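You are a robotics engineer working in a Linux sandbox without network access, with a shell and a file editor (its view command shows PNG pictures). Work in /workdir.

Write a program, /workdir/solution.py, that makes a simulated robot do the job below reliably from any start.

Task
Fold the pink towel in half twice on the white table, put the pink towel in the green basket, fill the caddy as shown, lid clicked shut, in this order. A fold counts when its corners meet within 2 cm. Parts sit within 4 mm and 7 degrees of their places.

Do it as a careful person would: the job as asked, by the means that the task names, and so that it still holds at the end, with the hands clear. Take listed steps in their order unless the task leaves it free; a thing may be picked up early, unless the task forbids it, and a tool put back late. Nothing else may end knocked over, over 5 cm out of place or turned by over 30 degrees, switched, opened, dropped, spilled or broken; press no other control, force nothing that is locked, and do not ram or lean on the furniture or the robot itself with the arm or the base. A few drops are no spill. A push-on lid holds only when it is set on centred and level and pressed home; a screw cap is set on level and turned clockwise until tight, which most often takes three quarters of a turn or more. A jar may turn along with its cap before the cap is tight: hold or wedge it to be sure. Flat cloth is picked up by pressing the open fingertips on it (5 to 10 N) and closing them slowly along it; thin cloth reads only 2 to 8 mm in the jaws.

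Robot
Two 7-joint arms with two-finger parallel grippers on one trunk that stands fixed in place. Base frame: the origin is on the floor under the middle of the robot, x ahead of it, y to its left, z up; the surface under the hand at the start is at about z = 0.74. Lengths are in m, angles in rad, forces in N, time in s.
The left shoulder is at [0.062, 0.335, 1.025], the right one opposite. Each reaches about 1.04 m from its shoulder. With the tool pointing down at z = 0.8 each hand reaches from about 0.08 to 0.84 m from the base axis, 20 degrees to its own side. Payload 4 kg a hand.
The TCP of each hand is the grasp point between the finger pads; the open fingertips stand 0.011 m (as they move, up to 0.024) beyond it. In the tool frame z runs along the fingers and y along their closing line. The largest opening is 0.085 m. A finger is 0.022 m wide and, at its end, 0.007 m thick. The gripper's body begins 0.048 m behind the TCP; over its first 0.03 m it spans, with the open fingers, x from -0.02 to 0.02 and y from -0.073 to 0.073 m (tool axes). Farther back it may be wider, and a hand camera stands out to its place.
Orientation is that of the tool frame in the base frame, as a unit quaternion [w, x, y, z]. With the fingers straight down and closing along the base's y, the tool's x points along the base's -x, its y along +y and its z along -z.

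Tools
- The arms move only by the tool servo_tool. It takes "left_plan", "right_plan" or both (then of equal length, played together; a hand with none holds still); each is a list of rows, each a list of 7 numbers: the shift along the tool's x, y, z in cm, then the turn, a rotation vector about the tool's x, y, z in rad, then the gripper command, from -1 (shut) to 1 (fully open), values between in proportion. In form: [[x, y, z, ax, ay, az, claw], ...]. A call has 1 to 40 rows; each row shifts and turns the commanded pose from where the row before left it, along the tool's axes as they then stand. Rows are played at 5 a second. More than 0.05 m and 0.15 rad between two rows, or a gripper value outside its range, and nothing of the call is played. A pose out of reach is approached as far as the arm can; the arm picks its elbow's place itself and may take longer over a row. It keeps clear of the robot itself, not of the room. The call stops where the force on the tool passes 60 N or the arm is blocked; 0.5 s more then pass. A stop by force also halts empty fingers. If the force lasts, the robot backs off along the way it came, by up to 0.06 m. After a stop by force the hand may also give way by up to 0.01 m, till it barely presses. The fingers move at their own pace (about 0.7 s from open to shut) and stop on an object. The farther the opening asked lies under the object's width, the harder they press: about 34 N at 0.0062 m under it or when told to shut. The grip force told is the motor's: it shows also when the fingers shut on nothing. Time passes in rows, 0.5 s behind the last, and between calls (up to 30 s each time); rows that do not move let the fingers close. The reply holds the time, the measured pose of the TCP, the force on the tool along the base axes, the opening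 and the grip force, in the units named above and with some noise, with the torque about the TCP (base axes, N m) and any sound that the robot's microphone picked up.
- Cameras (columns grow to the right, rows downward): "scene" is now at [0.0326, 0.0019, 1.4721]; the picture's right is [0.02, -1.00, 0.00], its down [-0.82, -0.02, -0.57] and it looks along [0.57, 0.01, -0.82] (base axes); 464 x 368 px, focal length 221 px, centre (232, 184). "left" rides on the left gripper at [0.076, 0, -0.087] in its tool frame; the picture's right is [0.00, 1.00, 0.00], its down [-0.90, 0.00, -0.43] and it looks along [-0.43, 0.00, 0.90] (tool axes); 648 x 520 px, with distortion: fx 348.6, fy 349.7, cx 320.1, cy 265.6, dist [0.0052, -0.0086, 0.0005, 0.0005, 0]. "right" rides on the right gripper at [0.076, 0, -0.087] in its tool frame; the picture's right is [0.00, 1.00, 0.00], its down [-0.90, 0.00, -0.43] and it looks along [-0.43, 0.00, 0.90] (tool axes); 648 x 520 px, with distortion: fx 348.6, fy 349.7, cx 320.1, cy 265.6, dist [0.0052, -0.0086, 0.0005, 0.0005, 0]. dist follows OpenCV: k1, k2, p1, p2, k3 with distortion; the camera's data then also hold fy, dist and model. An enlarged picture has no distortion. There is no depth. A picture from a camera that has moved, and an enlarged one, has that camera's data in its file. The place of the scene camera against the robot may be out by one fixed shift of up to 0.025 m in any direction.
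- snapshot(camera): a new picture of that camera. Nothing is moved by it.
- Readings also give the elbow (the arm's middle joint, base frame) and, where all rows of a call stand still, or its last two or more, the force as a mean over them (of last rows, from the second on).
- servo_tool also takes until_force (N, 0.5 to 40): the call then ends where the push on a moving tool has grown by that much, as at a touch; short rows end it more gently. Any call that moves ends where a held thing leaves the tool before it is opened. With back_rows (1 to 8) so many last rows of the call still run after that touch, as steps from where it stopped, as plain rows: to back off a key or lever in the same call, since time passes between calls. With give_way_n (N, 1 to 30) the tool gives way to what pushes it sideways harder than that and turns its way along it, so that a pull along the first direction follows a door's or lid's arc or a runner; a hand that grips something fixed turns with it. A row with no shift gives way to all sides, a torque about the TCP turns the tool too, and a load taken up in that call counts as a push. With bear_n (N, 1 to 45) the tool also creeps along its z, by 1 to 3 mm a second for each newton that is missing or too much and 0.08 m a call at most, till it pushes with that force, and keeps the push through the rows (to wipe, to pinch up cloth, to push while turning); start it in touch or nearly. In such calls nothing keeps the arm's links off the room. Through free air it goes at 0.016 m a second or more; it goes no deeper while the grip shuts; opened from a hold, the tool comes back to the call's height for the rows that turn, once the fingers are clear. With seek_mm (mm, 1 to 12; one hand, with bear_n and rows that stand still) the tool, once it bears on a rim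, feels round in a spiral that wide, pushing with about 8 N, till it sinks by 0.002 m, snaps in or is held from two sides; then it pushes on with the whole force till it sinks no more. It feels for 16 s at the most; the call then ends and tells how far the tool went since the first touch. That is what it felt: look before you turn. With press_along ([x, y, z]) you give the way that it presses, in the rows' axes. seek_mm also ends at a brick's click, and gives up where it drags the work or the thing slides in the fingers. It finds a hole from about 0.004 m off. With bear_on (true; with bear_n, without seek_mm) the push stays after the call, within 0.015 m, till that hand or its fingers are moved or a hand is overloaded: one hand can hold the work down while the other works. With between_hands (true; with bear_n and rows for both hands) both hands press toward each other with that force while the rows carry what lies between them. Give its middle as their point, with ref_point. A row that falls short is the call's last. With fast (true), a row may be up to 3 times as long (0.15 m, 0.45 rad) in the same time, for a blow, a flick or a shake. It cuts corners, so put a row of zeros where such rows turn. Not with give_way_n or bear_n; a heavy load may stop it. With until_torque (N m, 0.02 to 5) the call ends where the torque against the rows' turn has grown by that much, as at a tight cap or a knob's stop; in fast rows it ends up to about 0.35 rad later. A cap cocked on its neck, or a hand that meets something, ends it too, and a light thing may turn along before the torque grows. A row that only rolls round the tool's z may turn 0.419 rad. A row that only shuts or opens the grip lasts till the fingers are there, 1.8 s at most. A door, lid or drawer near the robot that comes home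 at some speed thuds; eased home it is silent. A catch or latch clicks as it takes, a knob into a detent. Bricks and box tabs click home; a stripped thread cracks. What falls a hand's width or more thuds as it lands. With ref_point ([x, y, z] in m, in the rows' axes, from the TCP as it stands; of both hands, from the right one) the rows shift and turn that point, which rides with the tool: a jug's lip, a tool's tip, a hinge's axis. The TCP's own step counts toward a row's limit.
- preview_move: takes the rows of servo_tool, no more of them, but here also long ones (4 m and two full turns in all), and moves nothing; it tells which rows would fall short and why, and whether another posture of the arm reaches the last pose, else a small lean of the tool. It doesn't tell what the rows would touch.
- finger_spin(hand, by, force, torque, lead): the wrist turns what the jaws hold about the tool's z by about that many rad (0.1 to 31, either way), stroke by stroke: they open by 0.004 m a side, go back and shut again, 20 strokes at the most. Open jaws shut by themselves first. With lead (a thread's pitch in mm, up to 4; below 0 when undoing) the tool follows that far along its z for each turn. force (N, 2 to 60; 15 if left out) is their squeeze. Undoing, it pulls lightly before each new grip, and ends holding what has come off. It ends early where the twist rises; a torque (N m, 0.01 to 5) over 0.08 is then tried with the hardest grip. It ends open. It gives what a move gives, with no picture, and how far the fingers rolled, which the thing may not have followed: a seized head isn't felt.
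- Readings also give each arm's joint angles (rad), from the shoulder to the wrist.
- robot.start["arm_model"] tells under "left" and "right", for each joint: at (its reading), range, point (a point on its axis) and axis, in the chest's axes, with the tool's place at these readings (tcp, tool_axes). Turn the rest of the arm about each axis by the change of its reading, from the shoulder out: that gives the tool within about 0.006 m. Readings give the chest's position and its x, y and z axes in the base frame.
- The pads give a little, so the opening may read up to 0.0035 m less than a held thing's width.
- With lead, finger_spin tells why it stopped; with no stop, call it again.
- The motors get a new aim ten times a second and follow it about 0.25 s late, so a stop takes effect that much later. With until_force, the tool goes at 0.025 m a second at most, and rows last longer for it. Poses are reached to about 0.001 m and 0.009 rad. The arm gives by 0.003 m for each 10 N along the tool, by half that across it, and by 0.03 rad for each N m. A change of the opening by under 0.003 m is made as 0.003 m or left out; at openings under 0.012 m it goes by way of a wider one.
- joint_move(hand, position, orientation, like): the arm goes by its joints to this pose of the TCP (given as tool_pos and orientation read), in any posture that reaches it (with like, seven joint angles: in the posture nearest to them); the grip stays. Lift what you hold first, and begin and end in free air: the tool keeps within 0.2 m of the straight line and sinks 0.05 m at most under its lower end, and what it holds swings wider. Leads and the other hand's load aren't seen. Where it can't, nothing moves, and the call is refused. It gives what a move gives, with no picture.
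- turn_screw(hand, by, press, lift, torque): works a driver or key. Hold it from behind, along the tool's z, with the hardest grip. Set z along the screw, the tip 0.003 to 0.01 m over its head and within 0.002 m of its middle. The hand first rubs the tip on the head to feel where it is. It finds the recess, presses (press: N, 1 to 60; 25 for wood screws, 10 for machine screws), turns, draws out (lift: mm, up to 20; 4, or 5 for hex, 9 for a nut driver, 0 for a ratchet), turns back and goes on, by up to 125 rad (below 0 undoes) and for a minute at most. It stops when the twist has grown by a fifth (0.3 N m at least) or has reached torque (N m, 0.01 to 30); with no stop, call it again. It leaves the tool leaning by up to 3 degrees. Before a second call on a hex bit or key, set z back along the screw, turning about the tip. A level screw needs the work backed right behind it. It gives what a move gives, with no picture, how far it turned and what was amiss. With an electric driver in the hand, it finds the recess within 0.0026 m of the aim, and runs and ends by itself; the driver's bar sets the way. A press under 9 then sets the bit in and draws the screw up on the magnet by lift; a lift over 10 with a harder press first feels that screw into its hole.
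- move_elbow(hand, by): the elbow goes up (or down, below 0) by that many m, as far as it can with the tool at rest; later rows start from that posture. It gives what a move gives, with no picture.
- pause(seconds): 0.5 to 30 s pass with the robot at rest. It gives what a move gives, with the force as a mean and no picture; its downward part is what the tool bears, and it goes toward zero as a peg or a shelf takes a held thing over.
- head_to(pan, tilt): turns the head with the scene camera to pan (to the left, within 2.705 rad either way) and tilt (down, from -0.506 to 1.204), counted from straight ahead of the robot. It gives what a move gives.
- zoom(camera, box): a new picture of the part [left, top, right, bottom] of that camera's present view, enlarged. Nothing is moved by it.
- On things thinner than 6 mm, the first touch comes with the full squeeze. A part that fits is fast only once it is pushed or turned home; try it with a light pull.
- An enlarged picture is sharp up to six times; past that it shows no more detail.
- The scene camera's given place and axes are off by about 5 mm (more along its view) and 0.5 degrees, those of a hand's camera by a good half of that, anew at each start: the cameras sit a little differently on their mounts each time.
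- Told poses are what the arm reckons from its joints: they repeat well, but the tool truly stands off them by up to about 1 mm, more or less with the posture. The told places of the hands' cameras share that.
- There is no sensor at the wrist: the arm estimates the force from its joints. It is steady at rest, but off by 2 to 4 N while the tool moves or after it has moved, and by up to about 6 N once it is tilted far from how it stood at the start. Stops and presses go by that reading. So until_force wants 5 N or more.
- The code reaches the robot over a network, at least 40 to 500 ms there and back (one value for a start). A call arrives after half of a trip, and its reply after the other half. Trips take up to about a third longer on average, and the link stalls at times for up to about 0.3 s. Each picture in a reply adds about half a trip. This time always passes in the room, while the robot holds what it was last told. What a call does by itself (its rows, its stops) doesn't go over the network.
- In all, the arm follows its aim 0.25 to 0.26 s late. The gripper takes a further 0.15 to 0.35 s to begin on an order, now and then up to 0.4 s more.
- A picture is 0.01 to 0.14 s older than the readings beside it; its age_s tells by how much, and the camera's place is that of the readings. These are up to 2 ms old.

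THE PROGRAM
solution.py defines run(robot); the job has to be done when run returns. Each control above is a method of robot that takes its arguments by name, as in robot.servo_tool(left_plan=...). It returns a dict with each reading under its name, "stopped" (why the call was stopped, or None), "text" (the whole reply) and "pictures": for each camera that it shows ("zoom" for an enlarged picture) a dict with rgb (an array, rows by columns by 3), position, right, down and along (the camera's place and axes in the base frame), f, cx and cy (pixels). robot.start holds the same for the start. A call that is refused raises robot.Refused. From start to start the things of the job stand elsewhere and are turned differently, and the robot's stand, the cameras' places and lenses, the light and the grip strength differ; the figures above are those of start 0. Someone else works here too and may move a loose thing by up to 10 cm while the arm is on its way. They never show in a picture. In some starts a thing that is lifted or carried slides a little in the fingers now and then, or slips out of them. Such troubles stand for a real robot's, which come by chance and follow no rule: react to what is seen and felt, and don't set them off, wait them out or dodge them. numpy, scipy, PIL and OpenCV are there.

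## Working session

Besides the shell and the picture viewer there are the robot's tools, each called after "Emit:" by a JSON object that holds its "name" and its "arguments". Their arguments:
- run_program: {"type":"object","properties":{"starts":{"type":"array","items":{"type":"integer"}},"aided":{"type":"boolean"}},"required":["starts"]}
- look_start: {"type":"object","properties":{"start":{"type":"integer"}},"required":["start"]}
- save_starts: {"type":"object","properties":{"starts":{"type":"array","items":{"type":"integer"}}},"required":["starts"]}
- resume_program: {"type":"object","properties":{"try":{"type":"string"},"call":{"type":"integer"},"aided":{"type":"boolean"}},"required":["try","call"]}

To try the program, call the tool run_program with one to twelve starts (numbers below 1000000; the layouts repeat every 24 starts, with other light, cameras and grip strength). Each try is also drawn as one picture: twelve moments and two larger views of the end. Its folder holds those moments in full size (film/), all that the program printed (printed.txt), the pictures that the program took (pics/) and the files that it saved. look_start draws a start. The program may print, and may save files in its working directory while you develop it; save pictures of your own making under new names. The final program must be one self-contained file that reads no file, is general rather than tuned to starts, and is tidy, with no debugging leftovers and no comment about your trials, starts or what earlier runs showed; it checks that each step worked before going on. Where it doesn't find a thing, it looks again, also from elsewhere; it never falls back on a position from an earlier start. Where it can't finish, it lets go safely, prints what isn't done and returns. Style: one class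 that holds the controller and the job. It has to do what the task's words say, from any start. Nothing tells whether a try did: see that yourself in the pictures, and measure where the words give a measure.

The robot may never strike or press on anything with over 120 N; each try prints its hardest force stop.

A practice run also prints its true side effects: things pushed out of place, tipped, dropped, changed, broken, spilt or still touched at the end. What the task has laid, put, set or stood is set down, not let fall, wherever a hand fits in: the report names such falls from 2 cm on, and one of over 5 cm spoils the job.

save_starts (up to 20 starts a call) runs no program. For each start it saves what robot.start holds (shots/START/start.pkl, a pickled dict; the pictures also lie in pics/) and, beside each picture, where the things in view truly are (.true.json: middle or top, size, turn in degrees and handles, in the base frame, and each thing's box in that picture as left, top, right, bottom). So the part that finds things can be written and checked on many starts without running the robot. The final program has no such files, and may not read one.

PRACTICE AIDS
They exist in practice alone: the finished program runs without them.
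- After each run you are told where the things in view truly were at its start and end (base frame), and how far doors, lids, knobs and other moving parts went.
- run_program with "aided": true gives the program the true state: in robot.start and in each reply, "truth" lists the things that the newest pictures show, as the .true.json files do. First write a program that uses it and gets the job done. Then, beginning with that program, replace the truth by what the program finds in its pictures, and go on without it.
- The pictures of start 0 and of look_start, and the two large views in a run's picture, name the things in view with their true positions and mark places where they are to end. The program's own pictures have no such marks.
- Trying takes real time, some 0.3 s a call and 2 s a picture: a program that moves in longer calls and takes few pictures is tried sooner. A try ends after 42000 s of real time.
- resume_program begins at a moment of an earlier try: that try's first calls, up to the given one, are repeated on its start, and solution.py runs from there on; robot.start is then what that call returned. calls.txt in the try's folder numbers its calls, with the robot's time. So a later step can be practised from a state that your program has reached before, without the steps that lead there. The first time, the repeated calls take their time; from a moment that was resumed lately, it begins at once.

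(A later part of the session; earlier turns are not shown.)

View /workdir/tmp/m.png

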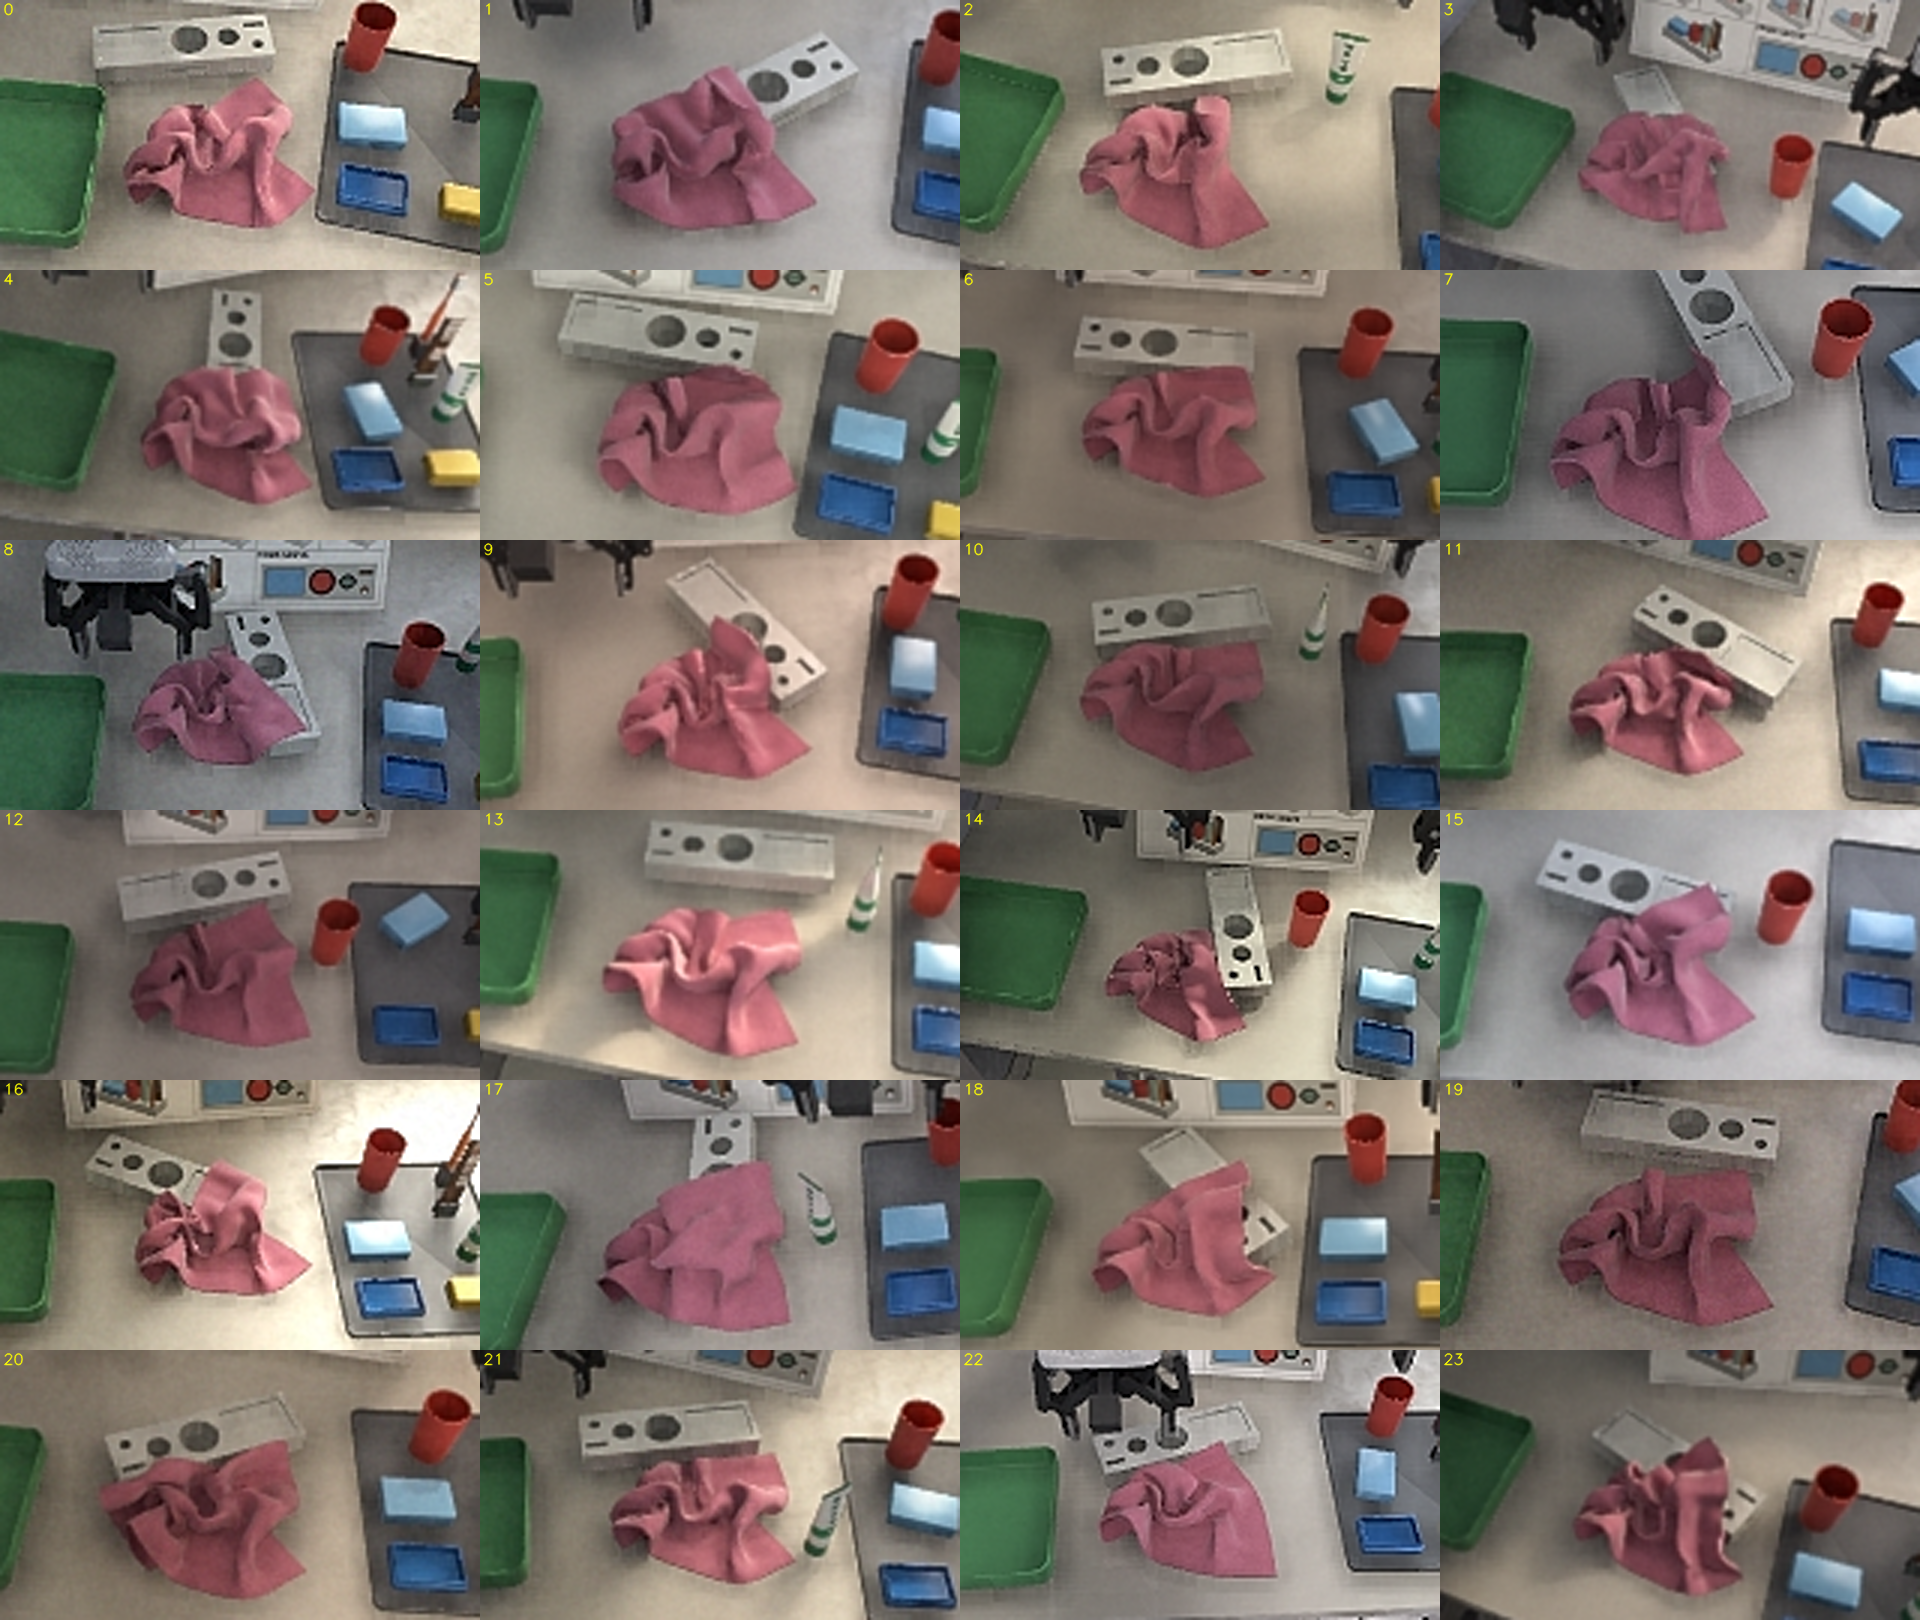

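Emit:
{"name": "run_program", "arguments": {"starts": [0,2,5,10,12,13,19,21], "aided": true}}

```text
start 0: the program ran to its end; ended at 98 s after 43 calls; force stops 0; side effects: none; picture: runs/015_start0/film.png
truly, at the start (base frame, m): pink towel middle [0.487, -0.048, 0.757], its own corners [[0.515, -0.036, 0.743], [0.418, 0.044, 0.744], [0.443, -0.177, 0.743], [0.621, -0.115, 0.744]], 42% lying open; white table top [0.73, -0.31, 0.74], turned -90.0 degrees; green basket top [0.473, 0.22, 0.744], turned -94.0 degrees; wash caddy middle [0.661, -0.01, 0.758], turned -83.0 degrees; blue soap dish middle [0.439, -0.246, 0.754], turned -102.0 degrees; yellow soap middle [0.416, -0.356, 0.757], turned -102.0 degrees; red tooth mug middle [0.657, -0.263, 0.788], turned 134.0 degrees; toothpaste tube middle [0.496, -0.453, 0.802], turned -17.0 degrees; wooden comb middle [0.559, -0.389, 0.819], turned -102.0 degrees; orange toothbrush middle [0.61, -0.415, 0.833], turned -102.0 degrees; soap dish lid middle [0.532, -0.256, 0.755], turned -96.0 degrees; grey toiletries tray middle [0.521, -0.319, 0.762], turned -102.0 degrees; green basket middle [0.473, 0.22, 0.76], turned -94.0 degrees; wash caddy leaflet middle [0.867, -0.018, 0.873], turned -95.0 degrees
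truly, at the end (base frame, m): pink towel middle [0.487, -0.048, 0.757], its own corners [[0.515, -0.036, 0.743], [0.418, 0.044, 0.744], [0.443, -0.177, 0.743], [0.621, -0.115, 0.744]], 42% lying open; white table top [0.73, -0.31, 0.74], turned -90.0 degrees; green basket top [0.473, 0.22, 0.744], turned -94.0 degrees; wash caddy middle [0.453, -0.661, 0.758], turned -89.0 degrees; blue soap dish middle [0.439, -0.246, 0.754], turned -102.0 degrees; yellow soap middle [0.416, -0.356, 0.757], turned -102.0 degrees; red tooth mug middle [0.657, -0.263, 0.788], turned 134.0 degrees; toothpaste tube middle [0.496, -0.453, 0.802], turned -17.0 degrees; wooden comb middle [0.559, -0.389, 0.819], turned -102.0 degrees; soap dish lid middle [0.532, -0.256, 0.755], turned -96.0 degrees; grey toiletries tray middle [0.521, -0.319, 0.762], turned -102.0 degrees; green basket middle [0.473, 0.22, 0.76], turned -94.0 degrees; yellow t-shirt middle [0.693, -0.92, 0.772], its own corners (two of the hem, then the upper outer ends) [[0.614, -0.925, 0.741], [0.686, -0.917, 0.741], [0.743, -1.019, 0.741], [0.639, -0.844, 0.741]], the middle of its top edge [0.777, -0.943, 0.745], 20% lying open

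start 2: the program ran to its end; ended at 90 s after 44 calls; force stops 0; side effects: none; picture: runs/015_start2/film.png
truly, at the start (base frame, m): pink towel middle [0.428, 0.13, 0.759], its own corners [[0.46, 0.133, 0.743], [0.369, 0.223, 0.746], [0.366, -0.005, 0.743], [0.529, 0.11, 0.754]], 36% lying open; white table top [0.68, -0.21, 0.74], turned -90.0 degrees; green basket top [0.424, 0.423, 0.744], turned -99.0 degrees; wash caddy middle [0.575, 0.121, 0.758], turned 108.0 degrees; blue soap dish middle [0.354, -0.225, 0.754], turned -86.0 degrees; yellow soap middle [0.362, -0.337, 0.757], turned -86.0 degrees; red tooth mug middle [0.557, -0.218, 0.788], turned -50.0 degrees; toothpaste tube middle [0.573, -0.073, 0.802], turned 82.0 degrees; wooden comb middle [0.51, -0.33, 0.819], turned -86.0 degrees; orange toothbrush middle [0.565, -0.341, 0.833], turned -86.0 degrees; soap dish lid middle [0.45, -0.239, 0.755], turned -166.0 degrees; grey toiletries tray middle [0.453, -0.273, 0.762], turned -86.0 degrees; green basket middle [0.424, 0.423, 0.76], turned -99.0 degrees
truly, at the end (base frame, m): pink towel middle [0.428, 0.129, 0.759], its own corners [[0.46, 0.133, 0.743], [0.369, 0.223, 0.746], [0.366, -0.006, 0.743], [0.527, 0.11, 0.752]], 36% lying open; white table top [0.68, -0.21, 0.74], turned -90.0 degrees; green basket top [0.424, 0.423, 0.744], turned -99.0 degrees; wash caddy middle [0.449, -0.611, 0.758], turned -90.0 degrees; blue soap dish middle [0.354, -0.225, 0.754], turned -86.0 degrees; yellow soap middle [0.362, -0.337, 0.757], turned -86.0 degrees; red tooth mug middle [0.557, -0.218, 0.788], turned -50.0 degrees; toothpaste tube middle [0.573, -0.073, 0.802], turned 82.0 degrees; wooden comb middle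 [0.51, -0.33, 0.819], turned -86.0 degrees; orange toothbrush middle [0.565, -0.341, 0.833], turned -86.0 degrees; soap dish lid middle [0.45, -0.239, 0.755], turned -166.0 degrees; grey toiletries tray middle [0.453, -0.273, 0.762], turned -86.0 degrees; yellow t-shirt middle [0.643, -0.82, 0.772], its own corners (two of the hem, then the upper outer ends) [[0.564, -0.825, 0.741], [0.636, -0.817, 0.741], [0.693, -0.919, 0.741], [0.589, -0.744, 0.741]], the middle of its top edge [0.727, -0.843, 0.745], 20% lying open; green basket middle [0.424, 0.423, 0.76], turned -99.0 degrees

start 5: the program ran to its end; ended at 95 s after 43 calls; force stops 0; side effects: none; picture: runs/015_start5/film.png
truly, at the start (base frame, m): pink towel middle [0.417, -0.001, 0.76], its own corners [[0.45, 0.016, 0.743], [0.338, 0.068, 0.746], [0.362, -0.144, 0.743], [0.491, -0.063, 0.797]], 41% lying open; white table top [0.63, -0.26, 0.74], turned -90.0 degrees; green basket top [0.392, 0.378, 0.744], turned -89.0 degrees; wash caddy middle [0.557, 0.036, 0.758], turned -97.0 degrees; blue soap dish middle [0.344, -0.21, 0.754], turned -101.0 degrees; yellow soap middle [0.322, -0.321, 0.757], turned -101.0 degrees; red tooth mug middle [0.526, -0.246, 0.788], turned -101.0 degrees; toothpaste tube middle [0.421, -0.308, 0.806], turned -86.0 degrees; wooden comb middle [0.468, -0.351, 0.819], turned -101.0 degrees; orange toothbrush middle [0.518, -0.377, 0.833], turned -101.0 degrees; soap dish lid middle [0.433, -0.227, 0.755], turned -101.0 degrees; grey toiletries tray middle [0.427, -0.282, 0.762], turned -101.0 degrees; wash caddy leaflet middle [0.733, 0.007, 0.873], turned -92.0 degrees; green basket middle [0.392, 0.378, 0.76], turned -89.0 degrees
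truly, at the end (base frame, m): pink towel middle [0.418, -0.002, 0.758], its own corners [[0.45, 0.016, 0.743], [0.338, 0.068, 0.746], [0.362, -0.144, 0.743], [0.553, -0.073, 0.742]], 44% lying open; white table top [0.63, -0.26, 0.74], turned -90.0 degrees; green basket top [0.392, 0.378, 0.744], turned -89.0 degrees; wash caddy middle [0.564, 0.025, 0.76], turned -90.0 degrees; blue soap dish middle [0.344, -0.21, 0.754], turned -101.0 degrees; yellow soap middle [0.322, -0.321, 0.757], turned -101.0 degrees; red tooth mug middle [0.526, -0.246, 0.788], turned -101.0 degrees; toothpaste tube middle [0.421, -0.308, 0.806], turned -86.0 degrees; wooden comb middle [0.468, -0.351, 0.819], turned -101.0 degrees; orange toothbrush middle [0.518, -0.377, 0.833], turned -101.0 degrees; soap dish lid middle [0.433, -0.227, 0.755], turned -101.0 degrees; grey toiletries tray middle [0.427, -0.282, 0.762], turned -101.0 degrees; green basket middle [0.392, 0.378, 0.76], turned -89.0 degrees; yellow t-shirt middle [0.593, -0.87, 0.772], its own corners (two of the hem, then the upper outer ends) [[0.514, -0.875, 0.741], [0.586, -0.867, 0.741], [0.643, -0.969, 0.741], [0.539, -0.794, 0.741]], the middle of its top edge [0.677, -0.893, 0.745], 20% lying open

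start 10: the program ran to its end; ended at 83 s after 44 calls; force stops 0; side effects: none; picture: runs/015_start10/film.png
truly, at the start (base frame, m): pink towel middle [0.49, 0.111, 0.757], its own corners [[0.523, 0.123, 0.743], [0.433, 0.209, 0.745], [0.421, -0.016, 0.743], [0.603, 0.004, 0.745]], 42% lying open; white table top [0.73, -0.21, 0.74], turned -90.0 degrees; green basket top [0.456, 0.418, 0.744], turned -91.0 degrees; wash caddy middle [0.614, 0.115, 0.758], turned 109.0 degrees; blue soap dish middle [0.403, -0.202, 0.754], turned -85.0 degrees; yellow soap middle [0.414, -0.314, 0.757], turned -85.0 degrees; red tooth mug middle [0.616, -0.162, 0.788], turned 39.0 degrees; toothpaste tube middle [0.601, -0.075, 0.802], turned 174.0 degrees; wooden comb middle [0.557, -0.303, 0.819], turned -85.0 degrees; orange toothbrush middle [0.617, -0.312, 0.833], turned -85.0 degrees; soap dish lid middle [0.496, -0.223, 0.755], turned -169.0 degrees; grey toiletries tray middle [0.503, -0.248, 0.762], turned -85.0 degrees; green basket middle [0.456, 0.418, 0.76], turned -91.0 degrees
truly, at the end (base frame, m): pink towel middle [0.491, 0.111, 0.757], its own corners [[0.523, 0.123, 0.743], [0.433, 0.209, 0.745], [0.421, -0.016, 0.743], [0.602, 0.002, 0.745]], 42% lying open; white table top [0.73, -0.21, 0.74], turned -90.0 degrees; green basket top [0.456, 0.418, 0.744], turned -91.0 degrees; wash caddy middle [0.45, -0.586, 0.758], turned -90.0 degrees; blue soap dish middle [0.403, -0.202, 0.754], turned -85.0 degrees; yellow soap middle [0.414, -0.314, 0.757], turned -85.0 degrees; red tooth mug middle [0.616, -0.162, 0.788], turned 39.0 degrees; toothpaste tube middle [0.601, -0.075, 0.802], turned 174.0 degrees; wooden comb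 middle [0.557, -0.303, 0.819], turned -85.0 degrees; orange toothbrush middle [0.617, -0.312, 0.833], turned -85.0 degrees; soap dish lid middle [0.496, -0.223, 0.755], turned -169.0 degrees; grey toiletries tray middle [0.503, -0.248, 0.762], turned -85.0 degrees; green basket middle [0.456, 0.418, 0.76], turned -91.0 degrees; yellow t-shirt middle [0.693, -0.821, 0.772], its own corners (two of the hem, then the upper outer ends) [[0.614, -0.825, 0.741], [0.686, -0.817, 0.741], [0.742, -0.919, 0.741], [0.638, -0.744, 0.741]], the middle of its top edge [0.777, -0.844, 0.745], 20% lying open

start 12: the program ran to its end; ended at 87 s after 43 calls; force stops 0; side effects: none; picture: runs/015_start12/film.png
truly, at the start (base frame, m): pink towel middle [0.442, 0.003, 0.757], its own corners [[0.473, 0.017, 0.743], [0.373, 0.091, 0.745], [0.355, -0.139, 0.743], [0.563, -0.077, 0.767]], 46% lying open; white table top [0.68, -0.31, 0.74], turned -90.0 degrees; green basket top [0.409, 0.326, 0.744], turned -93.0 degrees; wash caddy middle [0.586, 0.012, 0.758], turned -77.0 degrees; blue soap dish middle [0.369, -0.267, 0.754], turned -91.0 degrees; yellow soap middle [0.366, -0.38, 0.757], turned -91.0 degrees; red tooth mug middle [0.492, -0.17, 0.784], turned 160.0 degrees; toothpaste tube middle [0.446, -0.397, 0.806], turned -92.0 degrees; wooden comb middle [0.514, -0.386, 0.819], turned -91.0 degrees; orange toothbrush middle [0.568, -0.402, 0.833], turned -91.0 degrees; soap dish lid middle [0.539, -0.298, 0.755], turned -55.0 degrees; grey toiletries tray middle [0.462, -0.325, 0.762], turned -91.0 degrees; green basket middle [0.409, 0.326, 0.76], turned -93.0 degrees; wash caddy leaflet middle [0.797, -0.068, 0.873], turned -88.0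 degrees
truly, at the end (base frame, m): pink towel middle [0.443, 0.003, 0.756], its own corners [[0.473, 0.017, 0.743], [0.373, 0.091, 0.745], [0.355, -0.139, 0.743], [0.575, -0.076, 0.747]], 47% lying open; white table top [0.68, -0.31, 0.74], turned -90.0 degrees; green basket top [0.409, 0.326, 0.744], turned -93.0 degrees; wash caddy middle [0.452, -0.664, 0.758], turned -90.0 degrees; blue soap dish middle [0.369, -0.267, 0.754], turned -91.0 degrees; yellow soap middle [0.366, -0.38, 0.757], turned -91.0 degrees; red tooth mug middle [0.492, -0.17, 0.784], turned 160.0 degrees; toothpaste tube middle [0.446, -0.397, 0.806], turned -92.0 degrees; wooden comb middle [0.514, -0.386, 0.819], turned -91.0 degrees; orange toothbrush middle [0.568, -0.402, 0.833], turned -91.0 degrees; soap dish lid middle [0.539, -0.298, 0.755], turned -55.0 degrees; grey toiletries tray middle [0.462, -0.325, 0.762], turned -91.0 degrees; green basket middle [0.409, 0.326, 0.76], turned -93.0 degrees; yellow t-shirt middle [0.643, -0.92, 0.772], its own corners (two of the hem, then the upper outer ends) [[0.564, -0.925, 0.741], [0.636, -0.917, 0.741], [0.693, -1.019, 0.741], [0.589, -0.844, 0.741]], the middle of its top edge [0.727, -0.943, 0.745], 20% lying open

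start 13: the program ran to its end; ended at 341 s after 199 calls; force stops 0; side effects: none; picture: runs/015_start13/film.png
truly, at the start (base frame, m): pink towel middle [0.516, 0.106, 0.757], its own corners [[0.563, 0.118, 0.743], [0.461, 0.211, 0.747], [0.444, -0.026, 0.743], [0.638, 0.015, 0.744]], 43% lying open; white table top [0.78, -0.21, 0.74], turned -90.0 degrees; green basket top [0.516, 0.428, 0.744], turned -83.0 degrees; wash caddy middle [0.703, 0.089, 0.758], turned 96.0 degrees; blue soap dish middle [0.489, -0.194, 0.754], turned -87.0 degrees; yellow soap middle [0.494, -0.306, 0.757], turned -87.0 degrees; red tooth mug middle [0.687, -0.166, 0.788], turned -19.0 degrees; toothpaste tube middle [0.637, -0.078, 0.802], turned -3.0 degrees; wooden comb middle [0.643, -0.301, 0.819], turned -87.0 degrees; orange toothbrush middle [0.697, -0.314, 0.833], turned -87.0 degrees; soap dish lid middle [0.579, -0.189, 0.755], turned -87.0 degrees; green basket middle [0.516, 0.428, 0.76], turned -83.0 degrees; grey toiletries tray middle [0.586, -0.244, 0.762], turned -87.0 degrees
truly, at the end (base frame, m): pink towel middle [0.516, 0.106, 0.757], its own corners [[0.563, 0.118, 0.743], [0.461, 0.211, 0.747], [0.444, -0.026, 0.743], [0.638, 0.015, 0.744]], 43% lying open; white table top [0.78, -0.21, 0.74], turned -90.0 degrees; green basket top [0.516, 0.428, 0.744], turned -83.0 degrees; wash caddy middle [0.452, -0.586, 0.758], turned -90.0 degrees; blue soap dish middle [0.451, -0.514, 0.78], turned -90.0 degrees; red tooth mug middle [0.452, -0.596, 0.79], turned 52.0 degrees; toothpaste tube middle [0.452, -0.65, 0.808], turned -90.0 degrees; wooden comb middle [0.472, -0.689, 0.821], turned -90.0 degrees; orange toothbrush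 middle [0.43, -0.69, 0.835], turned -90.0 degrees; soap dish lid middle [0.451, -0.514, 0.795], turned -90.0 degrees; green basket middle [0.516, 0.428, 0.76], turned -83.0 degrees; grey toiletries tray middle [0.587, -0.244, 0.762], turned -87.0 degrees

start 19: the program ran to its end; ended at 80 s after 43 calls; force stops 0; side effects: none; picture: runs/015_start19/film.png
truly, at the start (base frame, m): pink towel middle [0.47, 0.057, 0.757], its own corners [[0.499, 0.067, 0.743], [0.405, 0.148, 0.744], [0.394, -0.081, 0.743], [0.578, -0.05, 0.752]], 44% lying open; white table top [0.73, -0.26, 0.74], turned -90.0 degrees; green basket top [0.451, 0.39, 0.744], turned -89.0 degrees; wash caddy middle [0.629, 0.034, 0.758], turned -96.0 degrees; blue soap dish middle [0.436, -0.233, 0.754], turned -103.0 degrees; yellow soap middle [0.412, -0.343, 0.757], turned -103.0 degrees; red tooth mug middle [0.645, -0.253, 0.788], turned -41.0 degrees; toothpaste tube middle [0.491, -0.387, 0.806], turned -52.0 degrees; wooden comb middle [0.556, -0.377, 0.819], turned -103.0 degrees; orange toothbrush middle [0.606, -0.403, 0.833], turned -103.0 degrees; soap dish lid middle [0.533, -0.273, 0.755], turned 32.0 degrees; grey toiletries tray middle [0.517, -0.307, 0.762], turned -103.0 degrees; green basket middle [0.451, 0.39, 0.76], turned -89.0 degrees
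truly, at the end (base frame, m): pink towel middle [0.47, 0.057, 0.757], its own corners [[0.499, 0.067, 0.743], [0.405, 0.148, 0.744], [0.394, -0.081, 0.743], [0.58, -0.051, 0.741]], 44% lying open; white table top [0.73, -0.26, 0.74], turned -90.0 degrees; green basket top [0.451, 0.39, 0.744], turned -89.0 degrees; wash caddy middle [0.629, 0.035, 0.758], turned -100.0 degrees; blue soap dish middle [0.436, -0.233, 0.754], turned -103.0 degrees; yellow soap middle [0.412, -0.343, 0.757], turned -103.0 degrees; red tooth mug middle [0.645, -0.253, 0.788], turned -41.0 degrees; toothpaste tube middle [0.491, -0.387, 0.806], turned -52.0 degrees; wooden comb middle [0.556, -0.377, 0.819], turned -103.0 degrees; orange toothbrush middle [0.606, -0.403, 0.833], turned -103.0 degrees; soap dish lid middle [0.533, -0.273, 0.755], turned 32.0 degrees; grey toiletries tray middle [0.517, -0.307, 0.762], turned -103.0 degrees; green basket middle [0.451, 0.39, 0.76], turned -89.0 degrees; yellow t-shirt middle [0.693, -0.871, 0.772], its own corners (two of the hem, then the upper outer ends) [[0.614, -0.875, 0.741], [0.686, -0.867, 0.741], [0.742, -0.969, 0.741], [0.638, -0.794, 0.741]], the middle of its top edge [0.777, -0.894, 0.745], 20% lying open

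start 21: the program ran to its end; ended at 101 s after 44 calls; force stops 0; side effects: none; picture: runs/015_start21/film.png
truly, at the start (base frame, m): pink towel middle [0.563, -0.029, 0.757], its own corners [[0.592, -0.018, 0.743], [0.5, 0.065, 0.744], [0.497, -0.156, 0.743], [0.674, -0.138, 0.745]], 43% lying open; white table top [0.78, -0.31, 0.74], turned -90.0 degrees; green basket top [0.527, 0.315, 0.744], turned -82.0 degrees; wash caddy middle [0.687, 0.014, 0.758], turned 101.0 degrees; blue soap dish middle [0.465, -0.299, 0.754], turned -89.0 degrees; yellow soap middle [0.466, -0.412, 0.757], turned -89.0 degrees; red tooth mug middle [0.679, -0.319, 0.788], turned 158.0 degrees; toothpaste tube middle [0.52, -0.183, 0.802], turned 123.0 degrees; wooden comb middle [0.614, -0.412, 0.819], turned -89.0 degrees; orange toothbrush middle [0.668, -0.427, 0.833], turned -89.0 degrees; soap dish lid middle [0.578, -0.326, 0.755], turned 76.0 degrees; green basket middle [0.527, 0.315, 0.76], turned -82.0 degrees; grey toiletries tray middle [0.56, -0.353, 0.762], turned -89.0 degrees
truly, at the end (base frame, m): pink towel middle [0.562, -0.029, 0.757], its own corners [[0.592, -0.018, 0.743], [0.5, 0.065, 0.744], [0.497, -0.156, 0.743], [0.674, -0.14, 0.745]], 43% lying open; white table top [0.78, -0.31, 0.74], turned -90.0 degrees; green basket top [0.527, 0.315, 0.744], turned -82.0 degrees; wash caddy middle [0.447, -0.691, 0.758], turned -90.0 degrees; blue soap dish middle [0.465, -0.299, 0.754], turned -89.0 degrees; yellow soap middle [0.466, -0.412, 0.757], turned -89.0 degrees; red tooth mug middle [0.679, -0.319, 0.788], turned 158.0 degrees; toothpaste tube middle [0.52, -0.183, 0.802], turned 123.0 degrees; wooden comb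 middle [0.614, -0.412, 0.819], turned -89.0 degrees; orange toothbrush middle [0.668, -0.427, 0.833], turned -89.0 degrees; soap dish lid middle [0.578, -0.326, 0.755], turned 76.0 degrees; green basket middle [0.527, 0.315, 0.76], turned -82.0 degrees; grey toiletries tray middle [0.56, -0.353, 0.762], turned -89.0 degrees
```

```bash
cd /workdir; cut -c1-260 runs/015_start0/log.txt | tail -22; echo; cut -c1-230 runs/015_start5/log.txt | head -8;  cut -c1-230 runs/015_start19/log.txt | head -8
```

```text
[11 31s r61] caddy r [0.6611, -0.0097, 0.7593] F [0.4, -0.2, -0.4] gap 0.078 33.6 elb [ 0.42 -0.19  1.18] q7 1.072
[26 74s r154]   > servo_tool ['right hand out of reach, approached as far as the arm can: row 4 (row 4: joint 4 at its end (1 is at the shoulder); short by 0.009 m and 0.035 rad)']
[29 74s r159] == dish {'name': 'blue soap dish', 'centre': [0.439, -0.246, 0.754], 'size': [0.085, 0.056, 0.02], 'yaw': -102.0, 'tilt': 0, 'foot_top_z': [0.744, 0.763]}
[30 76s r161]   > servo_tool ['right hand out of reach, approached as far as the arm can: row 1 (row 1: joint 4 at its end (1 is at the shoulder); short by 0.024 m and 0.0 rad)']
[32 78s r165]   > servo_tool ['right hand out of reach, approached as far as the arm can: row 1 (row 1: joint 4 at its end (1 is at the shoulder); short by 0.034 m and 0.0 rad)']
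[34 80s r169]   > servo_tool ['right hand out of reach, approached as far as the arm can: row 1 (row 1: joint 4 at its end (1 is at the shoulder); short by 0.018 m and 0.0 rad)']
[34 80s r169] at r [0.3969, -0.3183, 1.0416] F [-0.1, -0.5, -0.4] gap 0.0763 0.1 elb [-0.1  -0.3   1.41] q7 0.532
[35 82s r172] shut r [0.3969, -0.3183, 1.0416] F [-0.1, -0.4, -0.5] gap 0.0485 0.1 elb [-0.1  -0.3   1.41] q7 0.532
[36 82s r174] {'name': 'blue soap dish', 'centre': [0.439, -0.246, 0.754], 'size': [0.085, 0.056, 0.02], 'yaw': -102.0, 'tilt': 0, 'foot_top_z': [0.744, 0.763]}
[37 83s r177]   > servo_tool ['right hand out of reach, approached as far as the arm can: row 1 (row 1: joint 4 at its end (1 is at the shoulder); short by 0.014 m and 0.0 rad)']
[38 87s r185]   > servo_tool ['right hand out of reach, approached as far as the arm can: row 1 (row 1: joint 4 at its end (1 is at the shoulder); short by 0.013 m and 0.0 rad)']
[38 87s r185] up r [0.408, -0.3021, 1.0278] F [-0.2, -1.4, 0.4] gap 0.0485 0.1 elb [-0.01 -0.08  1.36] q7 1.447
[39 87s r187] {'name': 'blue soap dish', 'centre': [0.439, -0.246, 0.754], 'size': [0.085, 0.056, 0.02], 'yaw': -102.0, 'tilt': 0, 'foot_top_z': [0.744, 0.763]}
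[40 95s r203]   > servo_tool ['right hand out of reach, approached as far as the arm can: row 35 (row 35: joint 1, 7 at its end (1 is at the shoulder); short by 0.007 m and 0.105 rad)']
[42 97s r209] {'name': 'wash caddy', 'centre': [0.453, -0.661, 0.758], 'size': [0.248, 0.078, 0.036], 'yaw': -89.0, 'tilt': 0, 'foot_top_z': [0.74, 0.776]} {'name': 'blue soap dish', 'centre': [0.439, -0.246, 0.754], 'size': [0.085, 0.056, 0.02], 'yaw': -102.0
[42 97s r209] LOST

[11 32s r61] caddy r [0.5562, 0.036, 0.759] F [-1.6, 1.1, 1.3] gap 0.0781 32.2 elb [ 0.39 -0.18  1.23] q7 0.539
[12 34s r71]   > servo_tool ['stopped in row 6 (right hand): the held thing left the tool; the commanded pose is now the measured one']
[14 40s r82]   > servo_tool ['right hand out of reach, approached as far as the arm can: row 7 (row 7: joint 6 at its end (1 is at the shoulder); short by 0.02 m and 0.0 rad)']
[26 71s r136]   > servo_tool ['right hand out of reach, approached as far as the arm can: row 4 (row 4: joint 4 at its end (1 is at the shoulder); short by 0.021 m and 0.087 rad)']
[29 71s r141] == dish {'name': 'blue soap dish', 'centre': [0.344, -0.21, 0.754], 'size': [0.085, 0.056, 0.02], 'yaw': -101.0, 'tilt': 0, 'foot_top_z': [0.744, 0.763]}
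[30 74s r144]   > servo_tool ['right hand out of reach, approached as far as the arm can: row 1 (row 1: joint 4 at its end (1 is at the shoulder); short by 0.025 m and 0.0 rad)']
[32 76s r150]   > servo_tool ['right hand out of reach, approached as far as the arm can: row 1 (row 1: joint 4 at its end (1 is at the shoulder); short by 0.033 m and 0.0 rad)']
[34 78s r155]   > servo_tool ['right hand out of reach, approached as far as the arm can: row 1 (row 1: joint 4 at its end (1 is at the shoulder); short by 0.017 m and 0.0 rad)']
[11 30s r56] caddy r [0.6285, 0.0335, 0.7589] F [1.7, 0.2, 0.8] gap 0.078 42.8 elb [ 0.42 -0.17  1.18] q7 0.724
[12 32s r63]   > servo_tool ['stopped in row 5 (right hand): the held thing left the tool; the commanded pose is now the measured one']
[14 36s r71]   > servo_tool ['right hand out of reach, approached as far as the arm can: row 5 (row 5: joint 4, 6 at its end (1 is at the shoulder); short by 0.025 m and 0.0 rad)']
[26 64s r129]   > servo_tool ['right hand out of reach, approached as far as the arm can: row 4 (row 4: joint 4 at its end (1 is at the shoulder); short by 0.009 m and 0.035 rad)']
[29 64s r133] == dish {'name': 'blue soap dish', 'centre': [0.436, -0.233, 0.754], 'size': [0.085, 0.056, 0.02], 'yaw': -103.0, 'tilt': 0, 'foot_top_z': [0.744, 0.763]}
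[30 66s r136]   > servo_tool ['right hand out of reach, approached as far as the arm can: row 1 (row 1: joint 4 at its end (1 is at the shoulder); short by 0.024 m and 0.0 rad)']
[32 68s r140]   > servo_tool ['right hand out of reach, approached as far as the arm can: row 1 (row 1: joint 4 at its end (1 is at the shoulder); short by 0.034 m and 0.0 rad)']
[34 69s r143]   > servo_tool ['right hand out of reach, approached as far as the arm can: row 1 (row 1: joint 4 at its end (1 is at the shoulder); short by 0.018 m and 0.0 rad)']
```

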